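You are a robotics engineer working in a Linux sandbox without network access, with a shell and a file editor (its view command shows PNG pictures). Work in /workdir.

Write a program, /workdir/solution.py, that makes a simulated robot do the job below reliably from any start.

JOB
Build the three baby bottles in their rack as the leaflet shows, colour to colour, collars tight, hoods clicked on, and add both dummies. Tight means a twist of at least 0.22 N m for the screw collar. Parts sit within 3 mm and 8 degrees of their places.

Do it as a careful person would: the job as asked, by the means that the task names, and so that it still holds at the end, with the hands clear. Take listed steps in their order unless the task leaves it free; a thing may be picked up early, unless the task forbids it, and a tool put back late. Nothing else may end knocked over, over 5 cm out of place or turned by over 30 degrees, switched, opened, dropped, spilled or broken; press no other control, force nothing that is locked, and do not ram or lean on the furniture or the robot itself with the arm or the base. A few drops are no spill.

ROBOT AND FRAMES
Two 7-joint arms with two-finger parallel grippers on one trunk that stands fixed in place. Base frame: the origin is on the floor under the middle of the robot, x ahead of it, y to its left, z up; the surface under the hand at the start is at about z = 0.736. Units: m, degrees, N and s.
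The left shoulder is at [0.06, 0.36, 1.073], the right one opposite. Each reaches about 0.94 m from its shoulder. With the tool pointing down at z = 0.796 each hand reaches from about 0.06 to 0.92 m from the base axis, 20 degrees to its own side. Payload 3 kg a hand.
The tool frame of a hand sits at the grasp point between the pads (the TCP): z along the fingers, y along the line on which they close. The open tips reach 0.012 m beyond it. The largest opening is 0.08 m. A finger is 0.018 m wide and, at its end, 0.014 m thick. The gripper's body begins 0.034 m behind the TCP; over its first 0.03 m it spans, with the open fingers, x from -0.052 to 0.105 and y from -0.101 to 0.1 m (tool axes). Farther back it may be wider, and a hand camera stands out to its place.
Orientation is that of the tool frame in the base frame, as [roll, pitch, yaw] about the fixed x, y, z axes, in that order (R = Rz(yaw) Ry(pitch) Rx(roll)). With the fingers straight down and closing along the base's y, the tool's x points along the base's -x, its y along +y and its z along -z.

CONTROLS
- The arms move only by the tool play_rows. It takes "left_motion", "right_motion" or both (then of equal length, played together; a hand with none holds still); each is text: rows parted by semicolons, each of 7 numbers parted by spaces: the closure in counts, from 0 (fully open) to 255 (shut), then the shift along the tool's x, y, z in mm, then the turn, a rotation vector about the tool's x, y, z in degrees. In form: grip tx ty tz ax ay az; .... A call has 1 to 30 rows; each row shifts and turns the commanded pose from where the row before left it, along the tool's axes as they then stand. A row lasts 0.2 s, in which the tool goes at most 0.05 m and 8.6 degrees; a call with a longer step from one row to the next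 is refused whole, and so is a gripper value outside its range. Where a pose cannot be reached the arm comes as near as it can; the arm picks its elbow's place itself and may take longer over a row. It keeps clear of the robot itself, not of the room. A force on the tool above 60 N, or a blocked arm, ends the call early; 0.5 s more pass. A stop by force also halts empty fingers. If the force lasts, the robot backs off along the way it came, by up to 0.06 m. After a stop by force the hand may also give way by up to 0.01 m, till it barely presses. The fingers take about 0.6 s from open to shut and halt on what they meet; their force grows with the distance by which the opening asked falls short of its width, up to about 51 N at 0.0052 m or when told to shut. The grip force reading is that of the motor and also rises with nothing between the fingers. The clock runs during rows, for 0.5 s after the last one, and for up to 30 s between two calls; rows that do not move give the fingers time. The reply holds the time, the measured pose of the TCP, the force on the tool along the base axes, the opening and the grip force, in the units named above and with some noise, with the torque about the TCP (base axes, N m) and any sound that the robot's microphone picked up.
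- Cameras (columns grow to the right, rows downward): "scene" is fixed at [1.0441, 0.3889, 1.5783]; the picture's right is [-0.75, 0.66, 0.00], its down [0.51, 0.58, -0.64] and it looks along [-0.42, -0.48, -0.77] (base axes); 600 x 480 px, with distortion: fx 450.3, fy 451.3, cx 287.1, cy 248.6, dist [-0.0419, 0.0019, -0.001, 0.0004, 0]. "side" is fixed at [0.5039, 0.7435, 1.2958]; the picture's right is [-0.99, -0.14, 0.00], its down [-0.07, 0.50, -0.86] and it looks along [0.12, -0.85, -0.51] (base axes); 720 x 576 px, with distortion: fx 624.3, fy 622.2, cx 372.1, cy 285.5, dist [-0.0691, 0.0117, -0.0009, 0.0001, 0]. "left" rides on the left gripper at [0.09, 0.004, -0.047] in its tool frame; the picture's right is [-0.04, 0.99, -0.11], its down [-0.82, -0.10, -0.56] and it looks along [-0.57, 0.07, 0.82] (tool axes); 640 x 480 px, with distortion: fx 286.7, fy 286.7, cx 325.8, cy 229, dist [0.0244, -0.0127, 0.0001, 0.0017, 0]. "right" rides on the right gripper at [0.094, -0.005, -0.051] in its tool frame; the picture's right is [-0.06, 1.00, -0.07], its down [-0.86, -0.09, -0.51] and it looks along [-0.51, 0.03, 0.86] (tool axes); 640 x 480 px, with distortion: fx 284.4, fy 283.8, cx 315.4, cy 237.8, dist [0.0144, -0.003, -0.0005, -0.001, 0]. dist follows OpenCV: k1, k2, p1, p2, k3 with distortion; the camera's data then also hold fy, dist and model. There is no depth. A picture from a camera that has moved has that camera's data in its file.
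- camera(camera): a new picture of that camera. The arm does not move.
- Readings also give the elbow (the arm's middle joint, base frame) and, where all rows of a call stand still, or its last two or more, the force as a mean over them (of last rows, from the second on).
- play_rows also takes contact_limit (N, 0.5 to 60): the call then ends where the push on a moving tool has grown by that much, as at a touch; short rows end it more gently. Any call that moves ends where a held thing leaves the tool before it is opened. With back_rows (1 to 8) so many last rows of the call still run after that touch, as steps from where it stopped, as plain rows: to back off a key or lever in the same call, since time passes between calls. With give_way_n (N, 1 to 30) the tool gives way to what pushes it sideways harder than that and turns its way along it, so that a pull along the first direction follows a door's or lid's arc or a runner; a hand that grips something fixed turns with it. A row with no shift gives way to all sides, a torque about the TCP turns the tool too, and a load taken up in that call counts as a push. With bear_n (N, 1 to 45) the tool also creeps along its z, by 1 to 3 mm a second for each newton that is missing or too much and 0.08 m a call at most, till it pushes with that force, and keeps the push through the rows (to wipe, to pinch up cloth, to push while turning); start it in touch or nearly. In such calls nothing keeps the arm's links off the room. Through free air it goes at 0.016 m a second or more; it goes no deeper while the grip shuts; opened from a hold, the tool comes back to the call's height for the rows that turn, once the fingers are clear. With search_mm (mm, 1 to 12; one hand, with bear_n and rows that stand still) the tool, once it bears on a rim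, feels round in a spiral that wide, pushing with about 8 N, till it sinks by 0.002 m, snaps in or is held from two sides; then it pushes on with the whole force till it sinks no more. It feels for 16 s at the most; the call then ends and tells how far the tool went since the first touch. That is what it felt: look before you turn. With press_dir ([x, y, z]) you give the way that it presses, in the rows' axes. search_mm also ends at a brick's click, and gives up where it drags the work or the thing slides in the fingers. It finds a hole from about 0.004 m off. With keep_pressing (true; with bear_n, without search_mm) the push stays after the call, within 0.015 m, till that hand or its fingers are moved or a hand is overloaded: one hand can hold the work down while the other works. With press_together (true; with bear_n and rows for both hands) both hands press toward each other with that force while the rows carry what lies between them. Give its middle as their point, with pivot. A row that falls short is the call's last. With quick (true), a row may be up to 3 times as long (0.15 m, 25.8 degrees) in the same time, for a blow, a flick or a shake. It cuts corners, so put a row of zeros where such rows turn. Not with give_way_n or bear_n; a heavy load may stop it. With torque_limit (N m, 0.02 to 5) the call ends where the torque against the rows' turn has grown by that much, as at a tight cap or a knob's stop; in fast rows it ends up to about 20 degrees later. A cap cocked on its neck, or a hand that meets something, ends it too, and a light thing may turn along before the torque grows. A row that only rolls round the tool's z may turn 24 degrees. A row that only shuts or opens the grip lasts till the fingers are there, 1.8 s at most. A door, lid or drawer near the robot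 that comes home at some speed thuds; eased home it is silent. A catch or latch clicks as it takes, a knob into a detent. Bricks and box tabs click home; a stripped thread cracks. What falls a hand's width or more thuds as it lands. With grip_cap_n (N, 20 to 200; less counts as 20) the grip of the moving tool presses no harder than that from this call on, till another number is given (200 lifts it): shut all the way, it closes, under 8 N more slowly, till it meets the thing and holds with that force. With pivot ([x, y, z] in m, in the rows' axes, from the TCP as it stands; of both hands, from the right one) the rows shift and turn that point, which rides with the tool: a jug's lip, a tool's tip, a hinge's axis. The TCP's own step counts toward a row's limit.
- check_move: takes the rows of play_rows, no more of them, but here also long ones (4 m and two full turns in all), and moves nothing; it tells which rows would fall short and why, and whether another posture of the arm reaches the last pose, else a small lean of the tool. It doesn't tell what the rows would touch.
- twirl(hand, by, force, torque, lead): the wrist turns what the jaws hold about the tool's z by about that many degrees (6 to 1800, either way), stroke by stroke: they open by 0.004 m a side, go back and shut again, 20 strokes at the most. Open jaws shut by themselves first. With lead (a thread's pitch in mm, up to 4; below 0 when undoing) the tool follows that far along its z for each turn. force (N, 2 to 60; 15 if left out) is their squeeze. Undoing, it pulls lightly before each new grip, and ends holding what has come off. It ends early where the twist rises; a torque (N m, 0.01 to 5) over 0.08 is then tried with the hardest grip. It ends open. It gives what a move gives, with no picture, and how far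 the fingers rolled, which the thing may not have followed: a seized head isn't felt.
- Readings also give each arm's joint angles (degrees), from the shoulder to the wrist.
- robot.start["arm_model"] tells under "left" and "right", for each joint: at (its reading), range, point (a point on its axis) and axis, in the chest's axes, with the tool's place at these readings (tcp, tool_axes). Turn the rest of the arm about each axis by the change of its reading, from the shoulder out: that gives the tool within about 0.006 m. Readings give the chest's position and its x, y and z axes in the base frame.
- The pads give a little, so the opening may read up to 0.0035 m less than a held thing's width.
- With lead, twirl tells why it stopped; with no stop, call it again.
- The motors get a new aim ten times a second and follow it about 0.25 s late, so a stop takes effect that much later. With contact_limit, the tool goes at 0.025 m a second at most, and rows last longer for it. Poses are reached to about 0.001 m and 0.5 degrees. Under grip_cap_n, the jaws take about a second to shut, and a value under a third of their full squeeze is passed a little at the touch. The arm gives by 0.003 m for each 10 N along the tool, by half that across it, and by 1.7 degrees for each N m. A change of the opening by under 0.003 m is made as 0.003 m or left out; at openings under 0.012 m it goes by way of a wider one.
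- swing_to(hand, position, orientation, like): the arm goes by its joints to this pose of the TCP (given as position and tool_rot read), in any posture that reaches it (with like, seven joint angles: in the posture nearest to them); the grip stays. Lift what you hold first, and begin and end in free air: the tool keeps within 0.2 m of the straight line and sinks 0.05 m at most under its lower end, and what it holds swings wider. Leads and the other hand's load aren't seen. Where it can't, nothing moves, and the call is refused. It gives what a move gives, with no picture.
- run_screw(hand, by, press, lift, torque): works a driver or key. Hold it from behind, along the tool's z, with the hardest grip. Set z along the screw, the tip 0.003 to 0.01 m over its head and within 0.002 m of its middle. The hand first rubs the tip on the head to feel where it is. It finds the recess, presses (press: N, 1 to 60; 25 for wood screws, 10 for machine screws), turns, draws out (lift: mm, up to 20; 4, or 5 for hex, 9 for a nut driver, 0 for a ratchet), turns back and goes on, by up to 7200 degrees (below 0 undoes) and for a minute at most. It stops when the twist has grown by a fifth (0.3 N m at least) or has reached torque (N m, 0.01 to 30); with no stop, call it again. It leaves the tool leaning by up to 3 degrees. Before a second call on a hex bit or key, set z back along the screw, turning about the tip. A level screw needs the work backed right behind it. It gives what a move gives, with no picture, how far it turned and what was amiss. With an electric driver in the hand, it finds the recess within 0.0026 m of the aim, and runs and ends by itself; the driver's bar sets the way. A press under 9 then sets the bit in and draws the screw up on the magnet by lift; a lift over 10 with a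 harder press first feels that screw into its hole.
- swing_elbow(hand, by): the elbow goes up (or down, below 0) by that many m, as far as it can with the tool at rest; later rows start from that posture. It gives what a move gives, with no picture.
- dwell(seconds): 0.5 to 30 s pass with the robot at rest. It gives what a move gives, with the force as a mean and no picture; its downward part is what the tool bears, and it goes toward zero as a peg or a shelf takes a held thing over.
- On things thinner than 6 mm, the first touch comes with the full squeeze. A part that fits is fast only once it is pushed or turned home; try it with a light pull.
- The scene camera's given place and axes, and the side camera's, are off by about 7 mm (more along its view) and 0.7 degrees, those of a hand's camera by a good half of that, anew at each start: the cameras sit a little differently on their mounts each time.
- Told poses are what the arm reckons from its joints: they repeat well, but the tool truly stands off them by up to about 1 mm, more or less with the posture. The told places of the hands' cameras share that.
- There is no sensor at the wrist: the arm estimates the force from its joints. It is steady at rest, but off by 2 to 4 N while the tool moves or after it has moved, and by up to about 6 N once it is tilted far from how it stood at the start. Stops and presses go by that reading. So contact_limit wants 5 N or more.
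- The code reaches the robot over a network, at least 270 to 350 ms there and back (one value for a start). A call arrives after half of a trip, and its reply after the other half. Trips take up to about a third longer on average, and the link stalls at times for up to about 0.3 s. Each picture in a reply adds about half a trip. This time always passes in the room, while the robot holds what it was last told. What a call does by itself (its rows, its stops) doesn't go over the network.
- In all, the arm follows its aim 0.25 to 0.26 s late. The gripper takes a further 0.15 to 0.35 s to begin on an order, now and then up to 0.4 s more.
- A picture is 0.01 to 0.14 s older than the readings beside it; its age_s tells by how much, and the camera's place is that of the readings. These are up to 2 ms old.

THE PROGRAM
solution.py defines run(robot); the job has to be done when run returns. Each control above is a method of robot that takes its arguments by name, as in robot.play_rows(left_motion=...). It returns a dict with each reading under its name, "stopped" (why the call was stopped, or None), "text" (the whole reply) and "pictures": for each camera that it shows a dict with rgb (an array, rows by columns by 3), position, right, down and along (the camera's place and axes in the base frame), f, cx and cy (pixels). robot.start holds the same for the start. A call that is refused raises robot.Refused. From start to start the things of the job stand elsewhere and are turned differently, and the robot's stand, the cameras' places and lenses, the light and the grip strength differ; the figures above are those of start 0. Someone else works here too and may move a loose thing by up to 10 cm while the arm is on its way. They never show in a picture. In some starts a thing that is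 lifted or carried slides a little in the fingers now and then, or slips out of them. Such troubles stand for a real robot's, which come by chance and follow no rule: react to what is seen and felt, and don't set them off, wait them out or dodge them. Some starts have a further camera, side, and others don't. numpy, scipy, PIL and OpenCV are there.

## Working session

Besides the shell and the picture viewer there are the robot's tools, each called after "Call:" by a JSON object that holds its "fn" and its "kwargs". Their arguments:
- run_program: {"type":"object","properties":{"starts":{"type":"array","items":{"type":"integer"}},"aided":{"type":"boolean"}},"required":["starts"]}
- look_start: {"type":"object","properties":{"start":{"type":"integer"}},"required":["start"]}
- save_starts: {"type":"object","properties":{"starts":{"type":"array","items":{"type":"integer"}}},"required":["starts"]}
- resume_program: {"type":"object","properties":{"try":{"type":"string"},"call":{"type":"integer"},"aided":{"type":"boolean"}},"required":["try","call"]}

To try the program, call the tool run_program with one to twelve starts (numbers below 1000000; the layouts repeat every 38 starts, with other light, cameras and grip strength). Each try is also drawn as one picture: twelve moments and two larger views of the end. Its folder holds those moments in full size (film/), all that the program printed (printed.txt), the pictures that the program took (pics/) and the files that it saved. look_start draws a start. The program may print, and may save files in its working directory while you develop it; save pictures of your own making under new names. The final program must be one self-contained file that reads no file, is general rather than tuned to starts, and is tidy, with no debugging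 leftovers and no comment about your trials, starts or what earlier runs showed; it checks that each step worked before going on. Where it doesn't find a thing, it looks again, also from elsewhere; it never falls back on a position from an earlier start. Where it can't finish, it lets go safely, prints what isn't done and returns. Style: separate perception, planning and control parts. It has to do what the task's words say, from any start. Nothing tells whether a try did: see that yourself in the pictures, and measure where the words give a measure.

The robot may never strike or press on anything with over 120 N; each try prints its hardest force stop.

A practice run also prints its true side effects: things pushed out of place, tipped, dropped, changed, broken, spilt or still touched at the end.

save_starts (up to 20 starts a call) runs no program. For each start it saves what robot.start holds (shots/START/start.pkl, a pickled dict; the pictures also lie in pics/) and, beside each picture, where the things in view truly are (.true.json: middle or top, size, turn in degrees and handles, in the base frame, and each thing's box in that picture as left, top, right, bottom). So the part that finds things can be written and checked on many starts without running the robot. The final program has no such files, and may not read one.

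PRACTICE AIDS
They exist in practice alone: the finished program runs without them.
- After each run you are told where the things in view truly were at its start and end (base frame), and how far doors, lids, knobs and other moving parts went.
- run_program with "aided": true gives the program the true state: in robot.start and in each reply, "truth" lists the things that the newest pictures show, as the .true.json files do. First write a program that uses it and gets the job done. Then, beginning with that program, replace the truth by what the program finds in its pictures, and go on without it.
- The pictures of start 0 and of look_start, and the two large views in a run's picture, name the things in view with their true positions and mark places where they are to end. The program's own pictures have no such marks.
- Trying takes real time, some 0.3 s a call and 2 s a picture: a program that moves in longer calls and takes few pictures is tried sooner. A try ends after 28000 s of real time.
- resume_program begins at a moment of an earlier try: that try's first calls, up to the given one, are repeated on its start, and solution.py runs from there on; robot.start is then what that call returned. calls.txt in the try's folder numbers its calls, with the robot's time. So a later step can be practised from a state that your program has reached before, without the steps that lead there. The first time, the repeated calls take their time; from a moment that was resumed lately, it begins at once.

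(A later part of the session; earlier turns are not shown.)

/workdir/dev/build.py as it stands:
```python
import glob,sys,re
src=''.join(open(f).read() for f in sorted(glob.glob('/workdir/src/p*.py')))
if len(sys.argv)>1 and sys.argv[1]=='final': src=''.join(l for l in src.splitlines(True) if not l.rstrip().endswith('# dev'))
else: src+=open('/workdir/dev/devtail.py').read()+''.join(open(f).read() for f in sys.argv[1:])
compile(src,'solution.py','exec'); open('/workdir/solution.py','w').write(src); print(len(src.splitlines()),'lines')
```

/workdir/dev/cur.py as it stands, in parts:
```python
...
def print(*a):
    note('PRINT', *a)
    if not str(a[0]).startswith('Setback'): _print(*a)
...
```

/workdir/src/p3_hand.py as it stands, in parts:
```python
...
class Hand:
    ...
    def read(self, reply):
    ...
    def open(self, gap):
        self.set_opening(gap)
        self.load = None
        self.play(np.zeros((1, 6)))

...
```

View /workdir/pics/end.png

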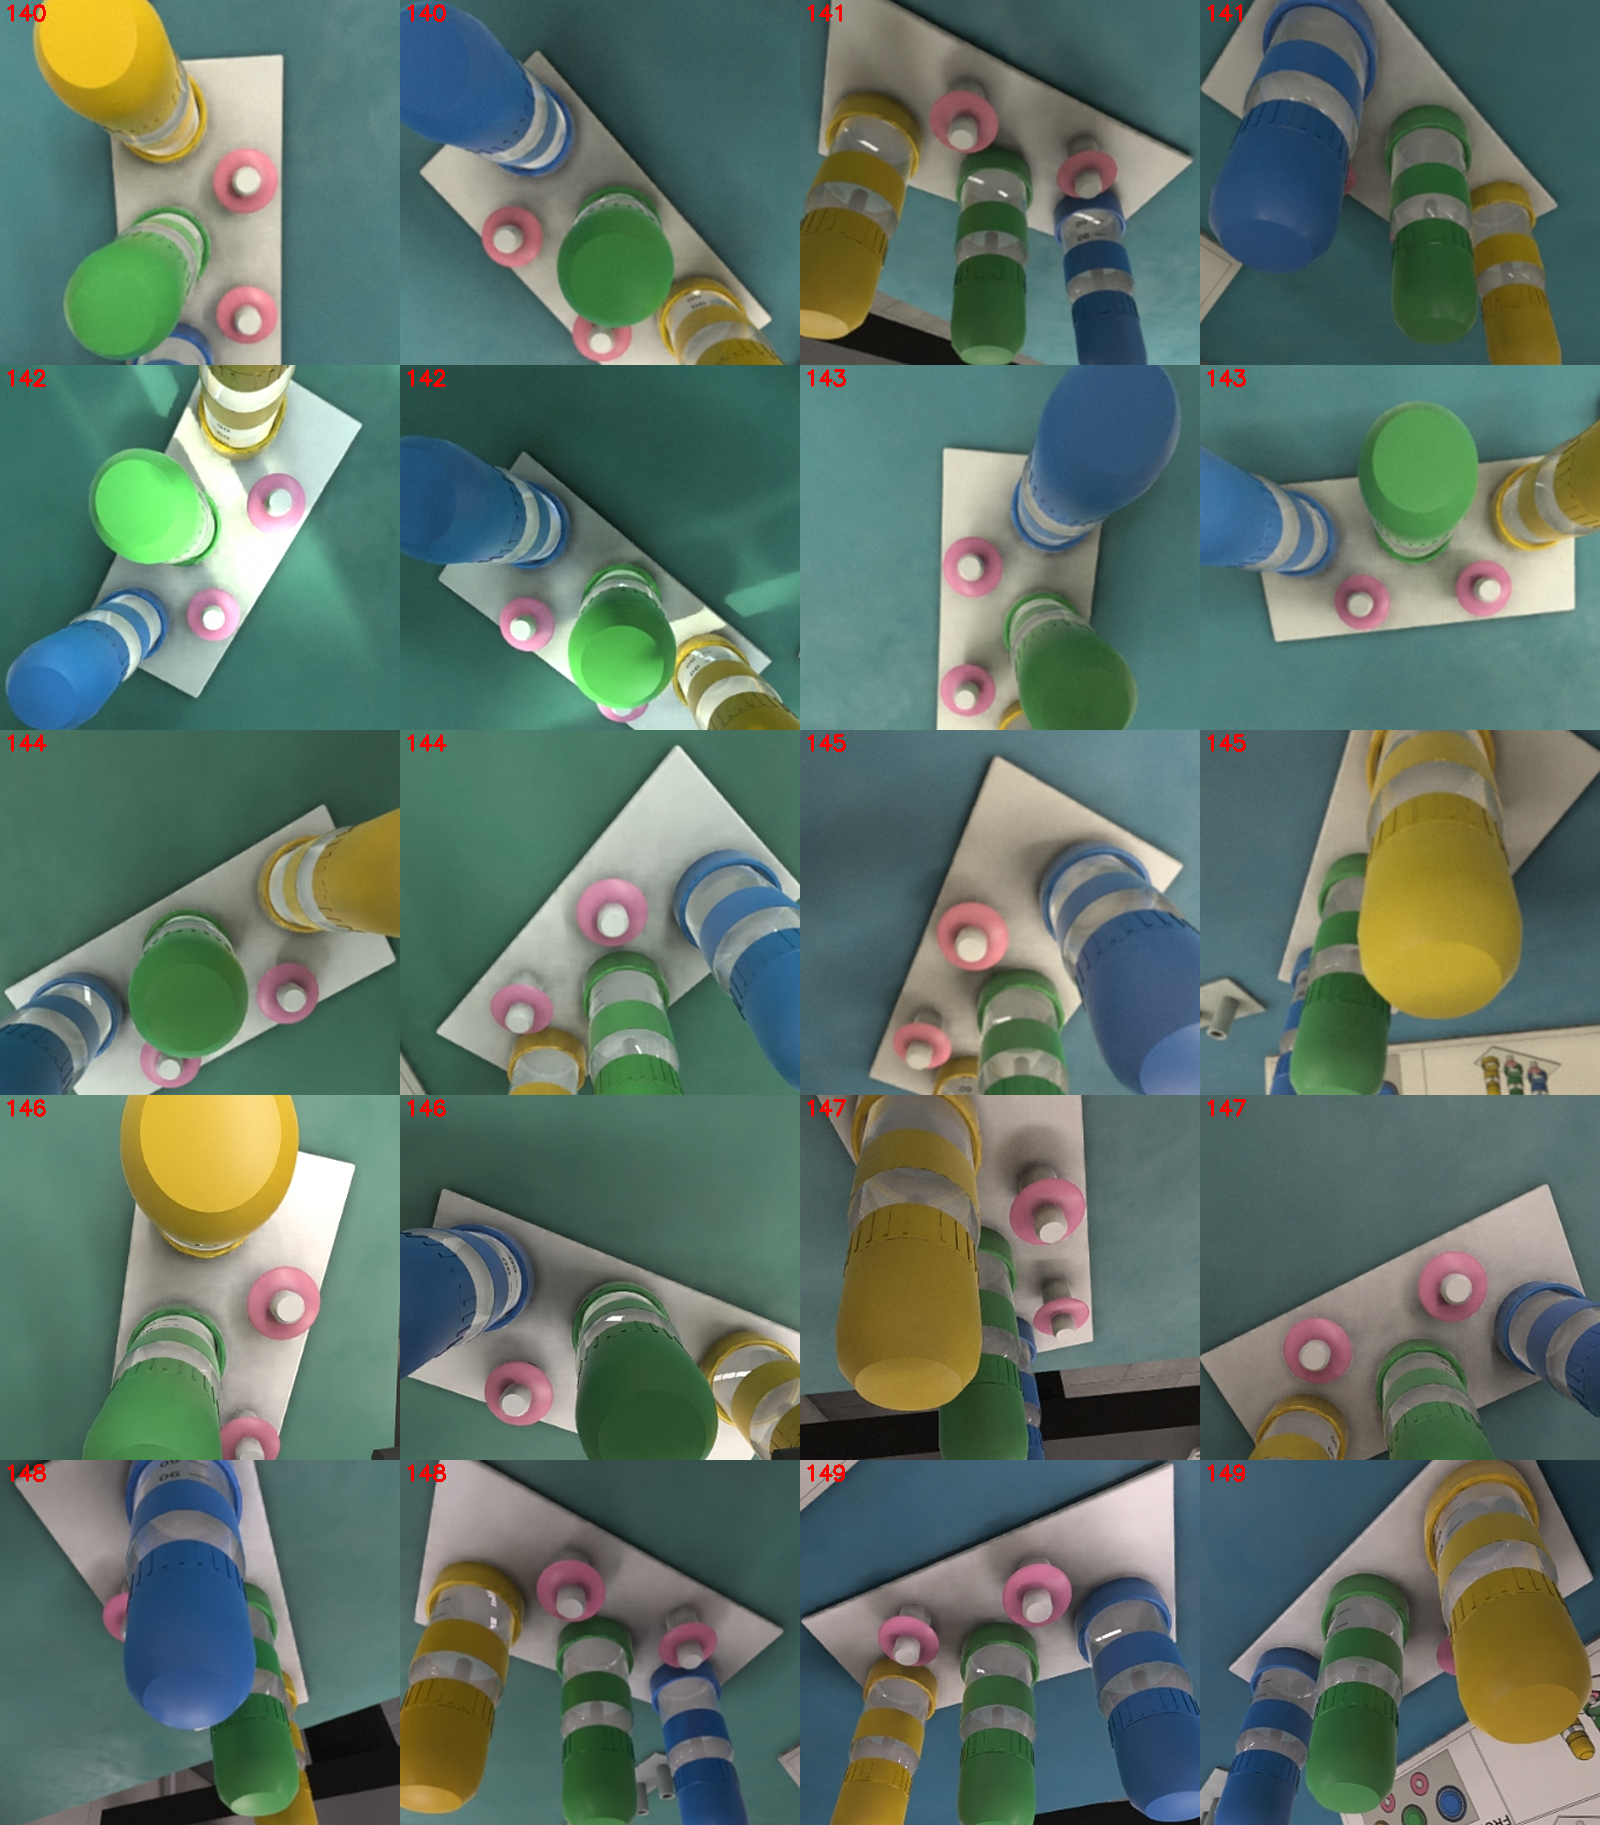

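Call:
{"fn": "run_program", "kwargs": {"starts": [150,151,152,153,154,155,156,157,158,159], "aided": false}}

```text
start 150: the program ran to its end; ended at 1121 s after 539 calls; force stops 0; side effects: none; picture: runs/040_start150/film.png
truly, at the start (base frame, m): bottle rack middle [0.688, 0.08, 0.753], turned -177.0 degrees; baby bottle middle [0.534, 0.26, 0.79], turned 166.0 degrees; air vent middle [0.526, -0.028, 0.767], turned 27.0 degrees; bottle teat middle [0.66, -0.088, 0.754], turned -153.0 degrees; baby bottle middle [0.669, 0.405, 0.79], turned -109.0 degrees; air vent middle [0.52, 0.035, 0.767], turned -95.0 degrees; bottle teat middle [0.802, 0.487, 0.754], turned -49.0 degrees; baby bottle middle [0.769, 0.234, 0.79], turned 0.0 degrees; air vent middle [0.559, -0.208, 0.767], turned -164.0 degrees; bottle teat middle [0.544, 0.428, 0.754], turned 136.0 degrees; baby dummy middle [0.601, -0.043, 0.757], turned 178.0 degrees; baby dummy middle [0.599, -0.333, 0.757], turned -62.0 degrees; screw collar middle [0.694, -0.477, 0.748], turned 21.0 degrees; bottle hood middle [0.748, -0.065, 0.756], turned -168.0 degrees; screw collar middle [0.662, -0.31, 0.748], turned 97.0 degrees; bottle hood middle [0.669, -0.232, 0.756], turned -19.0 degrees
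truly, at the end (base frame, m): bottle rack middle [0.689, 0.079, 0.753], turned -177.0 degrees; baby bottle middle [0.785, 0.063, 0.798], turned 59.0 degrees; air vent middle [0.786, 0.063, 0.837], turned -40.0 degrees; baby bottle middle [0.691, 0.058, 0.798], turned 119.0 degrees; air vent middle [0.596, 0.053, 0.837], turned 160.0 degrees; bottle teat middle [0.786, 0.063, 0.877], turned 174.0 degrees; baby bottle middle [0.595, 0.053, 0.798], turned -131.0 degrees; air vent middle [0.691, 0.058, 0.837], turned 99.0 degrees; bottle teat middle [0.596, 0.054, 0.877], turned -19.0 degrees; baby dummy middle [0.735, 0.117, 0.768], turned 48.0 degrees; baby dummy middle [0.64, 0.111, 0.768], turned 57.0 degrees; screw collar middle [0.785, 0.063, 0.854], turned -33.0 degrees; bottle hood middle [0.785, 0.063, 0.881], turned 172.0 degrees; screw collar middle [0.691, 0.058, 0.854], turned 57.0 degrees; bottle hood middle [0.691, 0.058, 0.881], turned 21.0 degrees; screw collar middle [0.595, 0.053, 0.854], turned -124.0 degrees
All three bottles are built and both dummies are in.

start 151: the program ran to its end; ended at 1297 s after 659 calls; force stops 0; side effects: none; picture: runs/040_start151/film.png
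truly, at the start (base frame, m): bottle rack middle [0.732, 0.145, 0.763], turned 85.0 degrees; baby bottle middle [0.87, 0.414, 0.799], turned 158.0 degrees; air vent middle [0.545, -0.074, 0.776], turned 109.0 degrees; bottle teat middle [0.546, 0.335, 0.764], turned -7.0 degrees; baby bottle middle [0.573, 0.478, 0.799], turned -3.0 degrees; air vent middle [0.685, -0.238, 0.776], turned 127.0 degrees; bottle teat middle [0.569, 0.114, 0.764], turned 96.0 degrees; baby bottle middle [0.658, 0.412, 0.799], turned -120.0 degrees; air vent middle [0.663, -0.123, 0.776], turned 146.0 degrees; bottle teat middle [0.935, 0.273, 0.764], turned -9.0 degrees; baby dummy middle [0.666, -0.328, 0.767], turned 10.0 degrees; baby dummy middle [0.488, -0.357, 0.767], turned 153.0 degrees; screw collar middle [0.583, 0.017, 0.757], turned 149.0 degrees; bottle hood middle [0.619, -0.506, 0.765], turned 165.0 degrees; screw collar middle [0.516, -0.271, 0.757], turned -132.0 degrees; bottle hood middle [0.664, -0.422, 0.765], turned 111.0 degrees
truly, at the end (base frame, m): bottle rack middle [0.732, 0.145, 0.763], turned 85.0 degrees; baby bottle middle [0.703, 0.054, 0.807], turned -130.0 degrees; air vent middle [0.711, 0.148, 0.846], turned -172.0 degrees; bottle teat middle [0.719, 0.24, 0.885], turned 36.0 degrees; baby bottle middle [0.711, 0.148, 0.807], turned 11.0 degrees; air vent middle [0.719, 0.24, 0.846], turned 58.0 degrees; bottle teat middle [0.703, 0.054, 0.885], turned 178.0 degrees; baby bottle middle [0.719, 0.24, 0.807], turned -53.0 degrees; air vent middle [0.703, 0.054, 0.846], turned -112.0 degrees; bottle teat middle [0.711, 0.148, 0.885], turned 132.0 degrees; baby dummy middle [0.771, 0.19, 0.777], turned 119.0 degrees; baby dummy middle [0.762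, 0.095, 0.777], turned 43.0 degrees; screw collar middle [0.703, 0.054, 0.862], turned 82.0 degrees; bottle hood middle [0.703, 0.054, 0.889], turned -144.0 degrees; screw collar middle [0.711, 0.148, 0.862], turned -35.0 degrees; bottle hood middle [0.711, 0.148, 0.889], turned -18.0 degrees
Setback with the hood at the green ring: the part slipped out of the fingers.
Setback with dummy 2: the part slipped out of the fingers.
All three bottles are built and both dummies are in.

start 152: the program ran to its end; ended at 1051 s after 551 calls; force stops 0; side effects: none; picture: runs/040_start152/film.png
truly, at the start (base frame, m): bottle rack middle [0.717, -0.033, 0.754], turned -124.0 degrees; baby bottle middle [0.643, 0.313, 0.788], turned -97.0 degrees; air vent middle [0.76, -0.448, 0.766], turned -80.0 degrees; bottle teat middle [0.808, 0.25, 0.754], turned -89.0 degrees; baby bottle middle [0.844, 0.17, 0.788], turned -22.0 degrees; air vent middle [0.47, -0.152, 0.766], turned 136.0 degrees; bottle teat middle [0.6, 0.147, 0.754], turned -129.0 degrees; baby bottle middle [0.53, 0.232, 0.788], turned -140.0 degrees; air vent middle [0.493, -0.406, 0.766], turned -17.0 degrees; bottle teat middle [0.466, -0.031, 0.754], turned 137.0 degrees; baby dummy middle [0.827, -0.481, 0.757], turned -109.0 degrees; baby dummy middle [0.638, -0.545, 0.757], turned 145.0 degrees; screw collar middle [0.551, -0.016, 0.748], turned -108.0 degrees; bottle hood middle [0.442, -0.29, 0.756], turned -34.0 degrees; screw collar middle [0.503, -0.333, 0.748], turned -106.0 degrees; bottle hood middle [0.466, 0.036, 0.756], turned 176.0 degrees
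truly, at the end (base frame, m): bottle rack middle [0.718, -0.033, 0.754], turned -124.0 degrees; baby bottle middle [0.786, 0.03, 0.795], turned -22.0 degrees; air vent middle [0.736, -0.045, 0.833], turned 30.0 degrees; bottle teat middle [0.736, -0.045, 0.87], turned -41.0 degrees; baby bottle middle [0.736, -0.044, 0.795], turned 20.0 degrees; air vent middle [0.786, 0.03, 0.833], turned -116.0 degrees; bottle teat middle [0.786, 0.03, 0.87], turned 54.0 degrees; baby bottle middle [0.686, -0.118, 0.795], turned -77.0 degrees; air vent middle [0.686, -0.118, 0.833], turned 127.0 degrees; bottle teat middle [0.686, -0.118, 0.87], turned 117.0 degrees; baby dummy middle [0.715, 0.023, 0.767], turned -159.0 degrees; baby dummy middle [0.666, -0.052, 0.767], turned 56.0 degrees; screw collar middle [0.786, 0.03, 0.848], turned -64.0 degrees; bottle hood middle [0.786, 0.03, 0.874], turned 156.0 degrees; screw collar middle [0.736, -0.044, 0.848], turned -73.0 degrees; bottle hood middle [0.736, -0.044, 0.874], turned -44.0 degrees
All three bottles are built and both dummies are in.

start 153: the program ran to its end; ended at 437 s after 214 calls; force stops 0; side effects: none; picture: runs/040_start153/film.png
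truly, at the start (base frame, m): bottle rack middle [0.543, 0.139, 0.767], turned -89.0 degrees; baby bottle middle [0.57, 0.574, 0.802], turned -175.0 degrees; air vent middle [0.513, -0.043, 0.78], turned -136.0 degrees; bottle teat middle [0.591, 0.448, 0.768], turned 180.0 degrees; baby bottle middle [0.52, 0.387, 0.802], turned -171.0 degrees; air vent middle [0.512, -0.243, 0.78], turned 34.0 degrees; bottle teat middle [0.367, 0.388, 0.768], turned -162.0 degrees; baby bottle middle [0.671, 0.513, 0.802], turned -7.0 degrees; air vent middle [0.772, -0.308, 0.78], turned -13.0 degrees; bottle teat middle [0.571, 0.319, 0.768], turned -142.0 degrees; baby dummy middle [0.421, -0.29, 0.771], turned 90.0 degrees; baby dummy middle [0.544, -0.16, 0.771], turned -102.0 degrees; screw collar middle [0.407, 0.13, 0.762], turned 133.0 degrees; bottle hood middle [0.554, -0.385, 0.769], turned 169.0 degrees; screw collar middle [0.46, -0.167, 0.762], turned -110.0 degrees; bottle hood middle [0.434, 0.253, 0.769], turned -48.0 degrees
truly, at the end (base frame, m): bottle rack middle [0.543, 0.139, 0.767], turned -89.0 degrees; baby bottle middle [0.684, 0.535, 0.774], turned 97.0 degrees; air vent middle [0.513, -0.043, 0.78], turned -136.0 degrees; bottle teat middle [0.591, 0.448, 0.768], turned 180.0 degrees; baby bottle middle [0.52, 0.387, 0.802], turned -171.0 degrees; air vent middle [0.512, -0.243, 0.78], turned 34.0 degrees; bottle teat middle [0.367, 0.388, 0.768], turned -162.0 degrees; baby bottle middle [0.685, 0.485, 0.802], turned -3.0 degrees; air vent middle [0.772, -0.308, 0.78], turned -13.0 degrees; bottle teat middle [0.571, 0.319, 0.768], turned -142.0 degrees; baby dummy middle [0.421, -0.29, 0.771], turned 90.0 degrees; baby dummy middle [0.544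, -0.16, 0.771], turned -102.0 degrees; screw collar middle [0.407, 0.13, 0.762], turned 133.0 degrees; bottle hood middle [0.554, -0.385, 0.769], turned 169.0 degrees; screw collar middle [0.46, -0.167, 0.762], turned -110.0 degrees; bottle hood middle [0.434, 0.253, 0.769], turned -48.0 degrees
Setback with the bottle at the blue ring: the part slipped out of the fingers.
Setback with the bottle at the blue ring: the arm finds no way back.
Setback with the bottle at the blue ring: the arm finds no way back.
Setback with the bottle at the blue ring: the arm finds no way back.
Setback with the bottle at the blue ring: the arm finds no way back.
Setback with the bottle at the blue ring: the arm finds no way back.
Giving up: the hands can't be freed for another try.
Not done: the bottle at the blue ring; the bottle at the green ring; the bottle at the yellow ring; the vent at the blue ring; the vent at the green ring; the vent at the yellow ring; the teat at the blue ring; the teat at the green ring; the teat at the yellow ring; the collar at the blue ring; the collar at the green ring; the collar at the yellow ring; the hood at the blue ring; the hood at the green ring; the hood at the yellow ring; dummy 1; dummy 2.

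start 154: the program ran to its end; ended at 1115 s after 572 calls; force stops 0; side effects: none; picture: runs/040_start154/film.png
truly, at the start (base frame, m): bottle rack middle [0.603, -0.128, 0.756], turned -100.0 degrees; baby bottle middle [0.483, -0.018, 0.793], turned 78.0 degrees; air vent middle [0.334, -0.348, 0.769], turned 56.0 degrees; bottle teat middle [0.471, 0.144, 0.756], turned 140.0 degrees; baby bottle middle [0.47, -0.13, 0.793], turned -26.0 degrees; air vent middle [0.647, -0.313, 0.777], turned 88.0 degrees; bottle teat middle [0.658, 0.063, 0.756], turned -72.0 degrees; baby bottle middle [0.831, 0.14, 0.793], turned -84.0 degrees; air vent middle [0.458, -0.25, 0.769], turned 152.0 degrees; bottle teat middle [0.688, 0.322, 0.756], turned 71.0 degrees; baby dummy middle [0.522, -0.332, 0.759], turned 29.0 degrees; baby dummy middle [0.497, -0.64, 0.759], turned -165.0 degrees; screw collar middle [0.718, -0.174, 0.75], turned -86.0 degrees; bottle hood middle [0.389, -0.251, 0.758], turned 178.0 degrees; screw collar middle [0.525, -0.489, 0.75], turned 110.0 degrees; bottle hood middle [0.446, -0.469, 0.758], turned 151.0 degrees
truly, at the end (base frame, m): bottle rack middle [0.604, -0.128, 0.756], turned -100.0 degrees; baby bottle middle [0.643, -0.038, 0.8], turned 168.0 degrees; air vent middle [0.609, -0.225, 0.84], turned 143.0 degrees; bottle teat middle [0.643, -0.038, 0.879], turned -163.0 degrees; baby bottle middle [0.626, -0.132, 0.8], turned 5.0 degrees; air vent middle [0.627, -0.132, 0.84], turned 97.0 degrees; baby bottle middle [0.609, -0.225, 0.8], turned -53.0 degrees; air vent middle [0.643, -0.038, 0.84], turned -92.0 degrees; baby dummy middle [0.561, -0.17, 0.77], turned 40.0 degrees; baby dummy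 middle [0.578, -0.075, 0.77], turned 45.0 degrees; screw collar middle [0.643, -0.038, 0.856], turned -102.0 degrees; bottle hood middle [0.643, -0.038, 0.883], turned -152.0 degrees; screw collar middle [0.626, -0.132, 0.856], turned 76.0 degrees; bottle hood middle [0.626, -0.132, 0.883], turned -149.0 degrees; screw collar middle [0.609, -0.225, 0.856], turned 108.0 degrees; bottle hood middle [0.609, -0.225, 0.883], turned -7.0 degrees
All three bottles are built and both dummies are in.

start 155: the program ran to its end; ended at 1132 s after 563 calls; force stops 0; side effects: none; picture: runs/040_start155/film.png
truly, at the start (base frame, m): bottle rack middle [0.702, 0.053, 0.757], turned -103.0 degrees; baby bottle middle [0.928, 0.254, 0.791], turned 110.0 degrees; air vent middle [0.573, 0.065, 0.769], turned -150.0 degrees; bottle teat middle [0.562, 0.223, 0.758], turned -151.0 degrees; baby bottle middle [0.65, 0.361, 0.791], turned -136.0 degrees; air vent middle [0.47, -0.225, 0.769], turned 78.0 degrees; bottle teat middle [0.75, 0.206, 0.758], turned 58.0 degrees; baby bottle middle [0.851, 0.136, 0.791], turned 112.0 degrees; air vent middle [0.693, -0.516, 0.769], turned -157.0 degrees; bottle teat middle [0.57, -0.341, 0.758], turned -46.0 degrees; baby dummy middle [0.682, -0.186, 0.76], turned -124.0 degrees; baby dummy middle [0.807, -0.112, 0.76], turned -91.0 degrees; screw collar middle [0.523, -0.018, 0.752], turned -110.0 degrees; bottle hood middle [0.617, -0.467, 0.759], turned 86.0 degrees; screw collar middle [0.59, -0.253, 0.752], turned -111.0 degrees; bottle hood middle [0.842, 0.07, 0.759], turned 20.0 degrees
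truly, at the end (base frame, m): bottle rack middle [0.704, 0.053, 0.757], turned -103.0 degrees; baby bottle middle [0.744, 0.132, 0.798], turned 18.0 degrees; air vent middle [0.745, 0.132, 0.834], turned 29.0 degrees; bottle teat middle [0.745, 0.132, 0.869], turned 43.0 degrees; baby bottle middle [0.724, 0.048, 0.798], turned -33.0 degrees; air vent middle [0.704, -0.035, 0.834], turned -97.0 degrees; bottle teat middle [0.704, -0.035, 0.869], turned -156.0 degrees; baby bottle middle [0.703, -0.035, 0.798], turned -111.0 degrees; air vent middle [0.724, 0.047, 0.834], turned 8.0 degrees; bottle teat middle [0.725, 0.047, 0.869], turned 160.0 degrees; baby dummy middle [0.683, 0.102, 0.77], turned 139.0 degrees; baby dummy middle [0.664, 0.018, 0.77], turned -101.0 degrees; screw collar middle [0.744, 0.132, 0.849], turned -132.0 degrees; bottle hood middle [0.744, 0.132, 0.873], turned -43.0 degrees; screw collar middle [0.724, 0.048, 0.849], turned 147.0 degrees; bottle hood middle [0.724, 0.048, 0.873], turned 99.0 degrees
All three bottles are built and both dummies are in.

start 156: the program ran to its end; ended at 1196 s after 560 calls; force stops 0; side effects: none; picture: runs/040_start156/film.png
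truly, at the start (base frame, m): bottle rack middle [0.664, 0.033, 0.755], turned -85.0 degrees; baby bottle middle [0.621, 0.406, 0.791], turned -125.0 degrees; air vent middle [0.935, -0.282, 0.768], turned -165.0 degrees; bottle teat middle [0.715, 0.464, 0.756], turned 102.0 degrees; baby bottle middle [0.705, 0.258, 0.791], turned 92.0 degrees; air vent middle [0.642, -0.345, 0.768], turned 107.0 degrees; bottle teat middle [0.554, 0.228, 0.756], turned 122.0 degrees; baby bottle middle [0.795, 0.221, 0.791], turned 146.0 degrees; air vent middle [0.699, -0.165, 0.768], turned 55.0 degrees; bottle teat middle [0.707, 0.534, 0.756], turned 32.0 degrees; baby dummy middle [0.837, -0.353, 0.754], turned 124.0 degrees; baby dummy middle [0.732, -0.452, 0.759], turned -157.0 degrees; screw collar middle [0.799, -0.031, 0.75], turned -165.0 degrees; bottle hood middle [0.457, -0.108, 0.757], turned -105.0 degrees; screw collar middle [0.582, -0.438, 0.75], turned 149.0 degrees; bottle hood middle [0.516, 0.078, 0.757], turned -50.0 degrees
truly, at the end (base frame, m): bottle rack middle [0.665, 0.033, 0.755], turned -86.0 degrees; baby bottle middle [0.68, 0.126, 0.798], turned -2.0 degrees; air vent middle [0.694, -0.054, 0.836], turned 119.0 degrees; bottle teat middle [0.687, 0.034, 0.874], turned -133.0 degrees; baby bottle middle [0.687, 0.035, 0.798], turned -141.0 degrees; air vent middle [0.68, 0.127, 0.836], turned -61.0 degrees; bottle teat middle [0.694, -0.055, 0.874], turned -122.0 degrees; baby bottle middle [0.693, -0.055, 0.798], turned -86.0 degrees; air vent middle [0.687, 0.034, 0.836], turned -142.0 degrees; bottle teat middle [0.68, 0.127, 0.874], turned 173.0 degrees; baby dummy middle [0.636, -0.014, 0.769], turned 86.0 degrees; baby dummy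 middle [0.629, 0.077, 0.769], turned -167.0 degrees; screw collar middle [0.68, 0.126, 0.852], turned 36.0 degrees; bottle hood middle [0.68, 0.126, 0.878], turned -85.0 degrees; screw collar middle [0.687, 0.035, 0.852], turned 132.0 degrees; bottle hood middle [0.687, 0.035, 0.878], turned -30.0 degrees
All three bottles are built and both dummies are in.

start 157: the program ran to its end; ended at 1144 s after 605 calls; force stops 0; side effects: none; picture: runs/040_start157/film.png
truly, at the start (base frame, m): bottle rack middle [0.592, 0.127, 0.756], turned -173.0 degrees; baby bottle middle [0.64, 0.313, 0.789], turned -166.0 degrees; air vent middle [0.703, -0.434, 0.768], turned -155.0 degrees; bottle teat middle [0.407, 0.224, 0.757], turned -97.0 degrees; baby bottle middle [0.477, 0.3, 0.789], turned 156.0 degrees; air vent middle [0.446, -0.065, 0.768], turned -104.0 degrees; bottle teat middle [0.331, 0.282, 0.757], turned 3.0 degrees; baby bottle middle [0.506, 0.464, 0.789], turned -34.0 degrees; air vent middle [0.629, -0.058, 0.768], turned -148.0 degrees; bottle teat middle [0.537, 0.373, 0.757], turned -141.0 degrees; baby dummy middle [0.649, 0.008, 0.759], turned -166.0 degrees; baby dummy middle [0.81, -0.215, 0.759], turned 18.0 degrees; screw collar middle [0.914, -0.202, 0.751], turned 76.0 degrees; bottle hood middle [0.513, -0.226, 0.758], turned 149.0 degrees; screw collar middle [0.623, -0.275, 0.751], turned -149.0 degrees; bottle hood middle [0.751, 0.02, 0.758], turned -130.0 degrees
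truly, at the end (base frame, m): bottle rack middle [0.593, 0.13, 0.756], turned -174.0 degrees; baby bottle middle [0.679, 0.12, 0.795], turned -92.0 degrees; air vent middle [0.512, 0.101, 0.83], turned -20.0 degrees; bottle teat middle [0.596, 0.109, 0.865], turned -40.0 degrees; baby bottle middle [0.596, 0.11, 0.795], turned -126.0 degrees; air vent middle [0.679, 0.12, 0.83], turned 8.0 degrees; bottle teat middle [0.512, 0.101, 0.865], turned 59.0 degrees; baby bottle middle [0.512, 0.101, 0.795], turned 15.0 degrees; air vent middle [0.596, 0.109, 0.83], turned -54.0 degrees; bottle teat middle [0.679, 0.12, 0.865], turned -116.0 degrees; baby dummy middle [0.631, 0.165, 0.769], turned -27.0 degrees; baby dummy middle [0.547, 0.156, 0.769], turned -123.0 degrees; screw collar middle [0.679, 0.12, 0.845], turned -55.0 degrees; bottle hood middle [0.679, 0.12, 0.869], turned -91.0 degrees; screw collar middle [0.596, 0.11, 0.845], turned 136.0 degrees; bottle hood middle [0.596, 0.11, 0.869], turned -160.0 degrees
All three bottles are built and both dummies are in.

start 158: the program ran to its end; ended at 1173 s after 644 calls; force stops 0; side effects: none; picture: runs/040_start158/film.png
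truly, at the start (base frame, m): bottle rack middle [0.624, -0.103, 0.756], turned 87.0 degrees; baby bottle middle [0.758, 0.077, 0.789], turned 61.0 degrees; air vent middle [0.795, -0.24, 0.768], turned -25.0 degrees; bottle teat middle [0.715, -0.621, 0.756], turned 156.0 degrees; baby bottle middle [0.76, -0.08, 0.789], turned 159.0 degrees; air vent middle [0.648, -0.45, 0.772], turned -108.0 degrees; bottle teat middle [0.473, -0.274, 0.756], turned -152.0 degrees; baby bottle middle [0.931, 0.14, 0.789], turned 9.0 degrees; air vent middle [0.765, -0.383, 0.768], turned -136.0 degrees; bottle teat middle [0.663, 0.087, 0.756], turned -32.0 degrees; baby dummy middle [0.466, -0.21, 0.759], turned 94.0 degrees; baby dummy middle [0.603, -0.332, 0.759], turned 75.0 degrees; screw collar middle [0.786, 0.19, 0.751], turned -158.0 degrees; bottle hood middle [0.457, -0.373, 0.758], turned 172.0 degrees; screw collar middle [0.57, -0.44, 0.751], turned -78.0 degrees; bottle hood middle [0.378, -0.555, 0.758], turned 85.0 degrees
truly, at the end (base frame, m): bottle rack middle [0.627, -0.102, 0.756], turned 86.0 degrees; baby bottle middle [0.601, -0.185, 0.796], turned 179.0 degrees; air vent middle [0.613, -0.015, 0.831], turned -117.0 degrees; bottle teat middle [0.607, -0.1, 0.866], turned -108.0 degrees; baby bottle middle [0.607, -0.099, 0.796], turned -29.0 degrees; air vent middle [0.607, -0.099, 0.831], turned 103.0 degrees; bottle teat middle [0.613, -0.014, 0.866], turned 80.0 degrees; baby bottle middle [0.613, -0.015, 0.796], turned 68.0 degrees; air vent middle [0.601, -0.184, 0.831], turned 12.0 degrees; bottle teat middle [0.601, -0.184, 0.866], turned 46.0 degrees; baby dummy middle [0.655, -0.147, 0.769], turned 115.0 degrees; baby dummy middle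 [0.662, -0.061, 0.769], turned 165.0 degrees; screw collar middle [0.601, -0.185, 0.846], turned 94.0 degrees; bottle hood middle [0.601, -0.185, 0.87], turned -128.0 degrees; screw collar middle [0.607, -0.099, 0.846], turned -120.0 degrees; bottle hood middle [0.607, -0.099, 0.87], turned 156.0 degrees
Setback with the hood at the green ring: the part is not where it was.
All three bottles are built and both dummies are in.

start 159: the program ran to its end; ended at 1023 s after 533 calls; force stops 0; side effects: none; picture: runs/040_start159/film.png
truly, at the start (base frame, m): bottle rack middle [0.606, 0.068, 0.752], turned -92.0 degrees; baby bottle middle [0.432, 0.257, 0.788], turned 122.0 degrees; air vent middle [0.781, 0.014, 0.765], turned 116.0 degrees; bottle teat middle [0.525, 0.245, 0.753], turned -24.0 degrees; baby bottle middle [0.734, 0.229, 0.788], turned 38.0 degrees; air vent middle [0.54, -0.304, 0.765], turned -175.0 degrees; bottle teat middle [0.548, 0.41, 0.753], turned -84.0 degrees; baby bottle middle [0.822, 0.349, 0.788], turned 178.0 degrees; air vent middle [0.829, -0.29, 0.765], turned -46.0 degrees; bottle teat middle [0.462, 0.159, 0.753], turned 115.0 degrees; baby dummy middle [0.484, -0.092, 0.756], turned 173.0 degrees; baby dummy middle [0.789, -0.075, 0.756], turned -99.0 degrees; screw collar middle [0.452, 0.008, 0.747], turned -156.0 degrees; bottle hood middle [0.483, -0.232, 0.754], turned -53.0 degrees; screw collar middle [0.575, -0.408, 0.747], turned -103.0 degrees; bottle hood middle [0.615, -0.244, 0.754], turned 151.0 degrees
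truly, at the end (base frame, m): bottle rack middle [0.607, 0.068, 0.752], turned -92.0 degrees; baby bottle middle [0.632, 0.159, 0.795], turned -166.0 degrees; air vent middle [0.631, 0.159, 0.834], turned -157.0 degrees; bottle teat middle [0.632, 0.16, 0.872], turned 22.0 degrees; baby bottle middle [0.629, 0.067, 0.795], turned 98.0 degrees; air vent middle [0.626, -0.024, 0.834], turned -72.0 degrees; bottle teat middle [0.629, 0.067, 0.872], turned -56.0 degrees; baby bottle middle [0.626, -0.025, 0.795], turned -127.0 degrees; air vent middle [0.629, 0.067, 0.834], turned 68.0 degrees; bottle teat middle [0.626, -0.024, 0.872], turned 167.0 degrees; baby dummy middle [0.572, 0.023, 0.766], turned -7.0 degrees; baby dummy middle [0.575, 0.115, 0.766], turned -129.0 degrees; screw collar middle [0.632, 0.159, 0.85], turned 154.0 degrees; bottle hood middle [0.632, 0.159, 0.876], turned 56.0 degrees; screw collar middle [0.629, 0.067, 0.85], turned -121.0 degrees; bottle hood middle [0.629, 0.067, 0.876], turned 161.0 degrees
All three bottles are built and both dummies are in.
```

View /workdir/runs/040_start153/film.png

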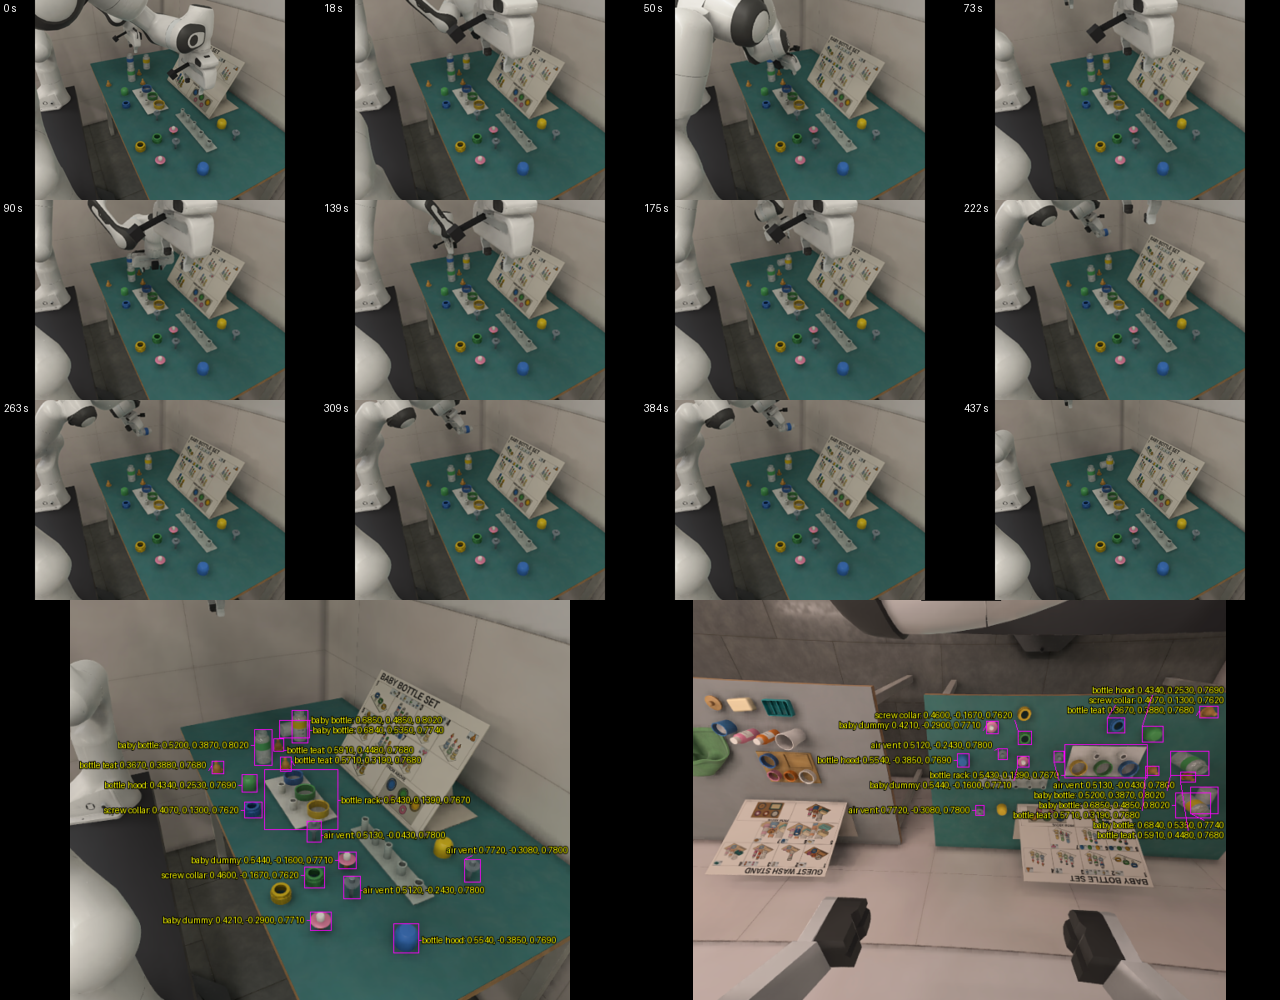

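```bash
cd /workdir; sed -n 38,100p runs/040_start153/calls.txt | tr '\n' ';' | cut -c1-2500; ls runs/040_start153/pics | tail; cd dev; python3 build.py
```

```text
38 78.1 s camera;39 82.2 s play_rows;40 82.5 s camera;41 83.9 s swing_elbow;42 88.2 s play_rows;43 88.5 s camera;44 89.8 s swing_elbow;45 92.3 s play_rows;46 93.4 s swing_elbow;47 93.8 s camera;48 95.1 s swing_elbow;49 99.4 s play_rows;50 100.9 s swing_elbow;51 101.2 s camera;52 132.0 s play_rows;53 132.3 s camera;54 134.3 s play_rows;55 136.8 s play_rows;56 139.0 s play_rows;57 140.8 s play_rows;58 143.0 s play_rows;59 145.4 s play_rows;60 146.6 s play_rows;61 151.5 s play_rows;62 151.8 s camera;63 157.1 s play_rows;64 157.4 s camera;65 162.5 s play_rows;66 162.8 s camera;67 175.2 s play_rows;68 180.2 s play_rows;69 180.6 s camera;70 182.1 s play_rows;71 185.9 s play_rows;72 186.9 s play_rows;73 187.9 s play_rows;74 189.8 s play_rows;75 191.5 s play_rows;76 191.8 s camera;77 193.9 s swing_elbow;78 197.5 s play_rows;79 200.6 s play_rows;80 201.7 s swing_elbow;81 202.8 s swing_elbow;82 204.1 s play_rows;83 206.5 s play_rows;84 207.6 s swing_elbow;85 210.0 s play_rows;86 211.0 s play_rows;87 213.4 s play_rows;88 214.6 s swing_elbow;89 215.8 s play_rows;90 218.2 s play_rows;91 219.3 s swing_elbow;92 221.0 s play_rows;93 222.0 s play_rows;94 224.4 s play_rows;95 225.6 s swing_elbow;96 226.8 s play_rows;97 229.2 s play_rows;98 230.4 s swing_elbow;99 232.0 s play_rows;100 233.0 s play_rows;
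080_left.json
080_left.png
083_left.json
083_left.png
085_left.json
085_left.png
089_left.json
089_left.png
097_left.json
097_left.png
2179 lines
```

Call:
{"fn": "run_program", "kwargs": {"starts": [153], "aided": true}}

```text
start 153: the program ran to its end; ended at 1099 s after 589 calls; force stops 0; side effects: none; picture: runs/041_start153/film.png
truly, at the start (base frame, m): bottle rack middle [0.543, 0.139, 0.767], turned -89.0 degrees; baby bottle middle [0.57, 0.574, 0.802], turned -175.0 degrees; air vent middle [0.513, -0.043, 0.78], turned -136.0 degrees; bottle teat middle [0.591, 0.448, 0.768], turned 180.0 degrees; baby bottle middle [0.52, 0.387, 0.802], turned -171.0 degrees; air vent middle [0.512, -0.243, 0.78], turned 34.0 degrees; bottle teat middle [0.367, 0.388, 0.768], turned -162.0 degrees; baby bottle middle [0.671, 0.513, 0.802], turned -7.0 degrees; air vent middle [0.772, -0.308, 0.78], turned -13.0 degrees; bottle teat middle [0.571, 0.319, 0.768], turned -142.0 degrees; baby dummy middle [0.421, -0.29, 0.771], turned 90.0 degrees; baby dummy middle [0.544, -0.16, 0.771], turned -102.0 degrees; screw collar middle [0.407, 0.13, 0.762], turned 133.0 degrees; bottle hood middle [0.554, -0.385, 0.769], turned 169.0 degrees; screw collar middle [0.46, -0.167, 0.762], turned -110.0 degrees; bottle hood middle [0.434, 0.253, 0.769], turned -48.0 degrees
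truly, at the end (base frame, m): bottle rack middle [0.547, 0.14, 0.767], turned -90.0 degrees; baby bottle middle [0.568, 0.228, 0.809], turned -147.0 degrees; air vent middle [0.567, 0.229, 0.845], turned -51.0 degrees; bottle teat middle [0.567, 0.229, 0.882], turned -143.0 degrees; baby bottle middle [0.567, 0.14, 0.809], turned -169.0 degrees; air vent middle [0.568, 0.052, 0.845], turned 97.0 degrees; baby bottle middle [0.568, 0.052, 0.809], turned -11.0 degrees; air vent middle [0.567, 0.14, 0.845], turned 48.0 degrees; baby dummy middle [0.514, 0.184, 0.781], turned -89.0 degrees; baby dummy middle [0.514, 0.096, 0.781], turned 118.0 degrees; screw collar middle [0.568, 0.228, 0.861], turned 63.0 degrees; bottle hood middle [0.568, 0.228, 0.886], turned 59.0 degrees; screw collar middle [0.567, 0.14, 0.861], turned 170.0 degrees; bottle hood middle [0.567, 0.14, 0.886], turned -88.0 degrees; screw collar middle [0.568, 0.052, 0.861], turned -53.0 degrees; bottle hood middle [0.568, 0.052, 0.886], turned -123.0 degrees
All three bottles are built and both dummies are in.
setbacks 0 twists 0.29 0.20 0.37 0.28 0.24
```

```bash
cd /workdir; cat dev/mkres.py; cat > solution.py <<'E'
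def run(robot):
    s = robot.start
    print({k: s[k] for k in s if k.startswith('left_') or k in ('stopped','right_position')})
    print([l for l in s['text'].splitlines() if not l.startswith(('left_','right_','chest'))])
    open('nofile').read()
E
```

```text
# mkres.py RUN call t nsteps: builds solution.py that goes on from the scene after that perception call (for resume_program)
from ds import *
import base64,zlib,os
R=Run(sys.argv[1]); i=R.find(sys.argv[2],float(sys.argv[3])); a,k=R.args(i); getattr(Scene,sys.argv[2])(*a,**k)
blob=base64.b64encode(zlib.compress(pickle.dumps((cur._plain(a[0]),{s:vars(c) for s,c in R.cams.items()}))))
open('x_res.py','w').write('''
import base64 as _b, zlib as _z
def _thaw(x, memo={}):
    if isinstance(x, dict) and '@' in x:
        if id(x) not in memo:
            c = globals()[x['@']]; memo[id(x)] = o = c.__new__(c); vars(o).update({k: _thaw(v) for k, v in x.items() if k != '@'})
        return memo[id(x)]
    if isinstance(x, (list, tuple)): return type(x)(_thaw(y) for y in x)
    return x
def _work(self):
    sc, C = _pk.loads(_z.decompress(_b.b64decode(%r)))
    self.scene = self.planner.scene = _thaw(sc)
    for h in self.hands: vars(h.camera).update(C[h.side]); h.parked = h.off(self.planner.home(h)) < 20
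    for step in [s for s in self.scene.steps if not s.done][:%s]:
        for _ in range(6):
            if not step.done: self.carefully(step.label, self.do, step)
Job.work = _work
'''%(blob,sys.argv[4]))
os.system('python3 build.py x_res.py')
```

Call:
{"fn": "resume_program", "kwargs": {"try": "040_start153", "call": 77}}

```text
start 153: the program crashed; ended at 194 s after 0 calls; force stops 0; side effects: baby blue is still touched; picture: runs/042_start153/film.png
truly, at the start (base frame, m): bottle rack middle [0.543, 0.139, 0.767], turned -89.0 degrees; baby bottle middle [0.57, 0.574, 0.802], turned -175.0 degrees; air vent middle [0.513, -0.043, 0.78], turned -136.0 degrees; bottle teat middle [0.591, 0.448, 0.768], turned 180.0 degrees; baby bottle middle [0.52, 0.387, 0.802], turned -171.0 degrees; air vent middle [0.512, -0.243, 0.78], turned 34.0 degrees; bottle teat middle [0.367, 0.388, 0.768], turned -162.0 degrees; baby bottle middle [0.671, 0.513, 0.802], turned -7.0 degrees; air vent middle [0.772, -0.308, 0.78], turned -13.0 degrees; bottle teat middle [0.571, 0.319, 0.768], turned -142.0 degrees; baby dummy middle [0.421, -0.29, 0.771], turned 90.0 degrees; baby dummy middle [0.544, -0.16, 0.771], turned -102.0 degrees; screw collar middle [0.407, 0.13, 0.762], turned 133.0 degrees; bottle hood middle [0.554, -0.385, 0.769], turned 169.0 degrees; screw collar middle [0.46, -0.167, 0.762], turned -110.0 degrees; bottle hood middle [0.434, 0.253, 0.769], turned -48.0 degrees
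truly, at the end (base frame, m): bottle rack middle [0.543, 0.139, 0.767], turned -89.0 degrees; baby bottle middle [0.68, 0.578, 0.834], turned 99.0 degrees; air vent middle [0.513, -0.043, 0.78], turned -136.0 degrees; bottle teat middle [0.591, 0.448, 0.768], turned 180.0 degrees; baby bottle middle [0.52, 0.387, 0.802], turned -171.0 degrees; air vent middle [0.512, -0.243, 0.78], turned 34.0 degrees; bottle teat middle [0.367, 0.388, 0.768], turned -162.0 degrees; baby bottle middle [0.68, 0.501, 0.802], turned -8.0 degrees; air vent middle [0.772, -0.308, 0.78], turned -13.0 degrees; bottle teat middle [0.571, 0.319, 0.768], turned -142.0 degrees; baby dummy middle [0.421, -0.29, 0.771], turned 90.0 degrees; baby dummy middle [0.544, -0.16, 0.771], turned -102.0 degrees; screw collar middle [0.407, 0.13, 0.762], turned 133.0 degrees; bottle hood middle [0.554, -0.385, 0.769], turned 169.0 degrees; screw collar middle [0.46, -0.167, 0.762], turned -110.0 degrees; bottle hood middle [0.434, 0.253, 0.769], turned -48.0 degrees
{'stopped': None, 'left_position': [0.6366, 0.5728, 0.838], 'left_tool_rot': [168.4, -28.2, 15.4], 'left_force': [-0.9, 0.5, 1.8], 'left_ft_torque': [-0.18, -0.05, 0.07], 'left_finger_gap': 0.0472, 'left_grasp_force': 18.8, 'left_joint angles': [8.2, 31.9, -26.8, 119.7, 88.1, 23.4, 99.6], 'left_elbow': [0.292, 0.364, 1.302], 'right_position': [0.4304, -0.3589, 1.2233]}
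['time_s: 193.9', 'left hand out of reach, approached as far as the arm can: row 1']
Traceback (most recent call last):
  File "solution.py", line 5, in run
    open('nofile').read()
    ~~~~^^^^^^^^^^
FileNotFoundError: [Errno 2] No such file or directory: 'nofile'
```

Call:
{"fn": "resume_program", "kwargs": {"try": "040_start153", "call": 78}}

```text
start 153: the program crashed; ended at 198 s after 0 calls; force stops 0; side effects: baby blue is still touched; picture: runs/043_start153/film.png
truly, at the start (base frame, m): bottle rack middle [0.543, 0.139, 0.767], turned -89.0 degrees; baby bottle middle [0.57, 0.574, 0.802], turned -175.0 degrees; air vent middle [0.513, -0.043, 0.78], turned -136.0 degrees; bottle teat middle [0.591, 0.448, 0.768], turned 180.0 degrees; baby bottle middle [0.52, 0.387, 0.802], turned -171.0 degrees; air vent middle [0.512, -0.243, 0.78], turned 34.0 degrees; bottle teat middle [0.367, 0.388, 0.768], turned -162.0 degrees; baby bottle middle [0.671, 0.513, 0.802], turned -7.0 degrees; air vent middle [0.772, -0.308, 0.78], turned -13.0 degrees; bottle teat middle [0.571, 0.319, 0.768], turned -142.0 degrees; baby dummy middle [0.421, -0.29, 0.771], turned 90.0 degrees; baby dummy middle [0.544, -0.16, 0.771], turned -102.0 degrees; screw collar middle [0.407, 0.13, 0.762], turned 133.0 degrees; bottle hood middle [0.554, -0.385, 0.769], turned 169.0 degrees; screw collar middle [0.46, -0.167, 0.762], turned -110.0 degrees; bottle hood middle [0.434, 0.253, 0.769], turned -48.0 degrees
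truly, at the end (base frame, m): bottle rack middle [0.543, 0.139, 0.767], turned -89.0 degrees; baby bottle middle [0.678, 0.575, 0.983], turned 98.0 degrees; air vent middle [0.513, -0.043, 0.78], turned -136.0 degrees; bottle teat middle [0.591, 0.448, 0.768], turned 180.0 degrees; baby bottle middle [0.52, 0.387, 0.802], turned -171.0 degrees; air vent middle [0.512, -0.243, 0.78], turned 34.0 degrees; bottle teat middle [0.367, 0.388, 0.768], turned -162.0 degrees; baby bottle middle [0.68, 0.501, 0.802], turned -8.0 degrees; air vent middle [0.772, -0.308, 0.78], turned -13.0 degrees; bottle teat middle [0.571, 0.319, 0.768], turned -142.0 degrees; baby dummy middle [0.421, -0.29, 0.771], turned 90.0 degrees; baby dummy middle [0.544, -0.16, 0.771], turned -102.0 degrees; screw collar middle [0.407, 0.13, 0.762], turned 133.0 degrees; bottle hood middle [0.554, -0.385, 0.769], turned 169.0 degrees; screw collar middle [0.46, -0.167, 0.762], turned -110.0 degrees; bottle hood middle [0.434, 0.253, 0.769], turned -48.0 degrees
{'stopped': None, 'left_position': [0.6356, 0.5682, 0.9878], 'left_tool_rot': [166.9, -27.3, 17.6], 'left_force': [0.9, 1.6, 0.6], 'left_ft_torque': [-0.13, 0.06, 0.04], 'left_finger_gap': 0.0472, 'left_grasp_force': 18.8, 'left_joint angles': [53.6, 45.9, -84.4, 123.2, 86.5, 56.6, 118.8], 'left_elbow': [0.264, 0.222, 1.287], 'right_position': [0.4304, -0.3589, 1.2233]}
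['time_s: 197.5', 'left hand out of reach, approached as far as the arm can: row 5 (row 5: joint 7 at its end (1 is at the shoulder); short by 0.008 m and 4.0 degrees)', "left joints allow a turn about the tool's z of: [330.0, 0.0]"]
Traceback (most recent call last):
  File "solution.py", line 5, in run
    open('nofile').read()
    ~~~~^^^^^^^^^^
FileNotFoundError: [Errno 2] No such file or directory: 'nofile'
```

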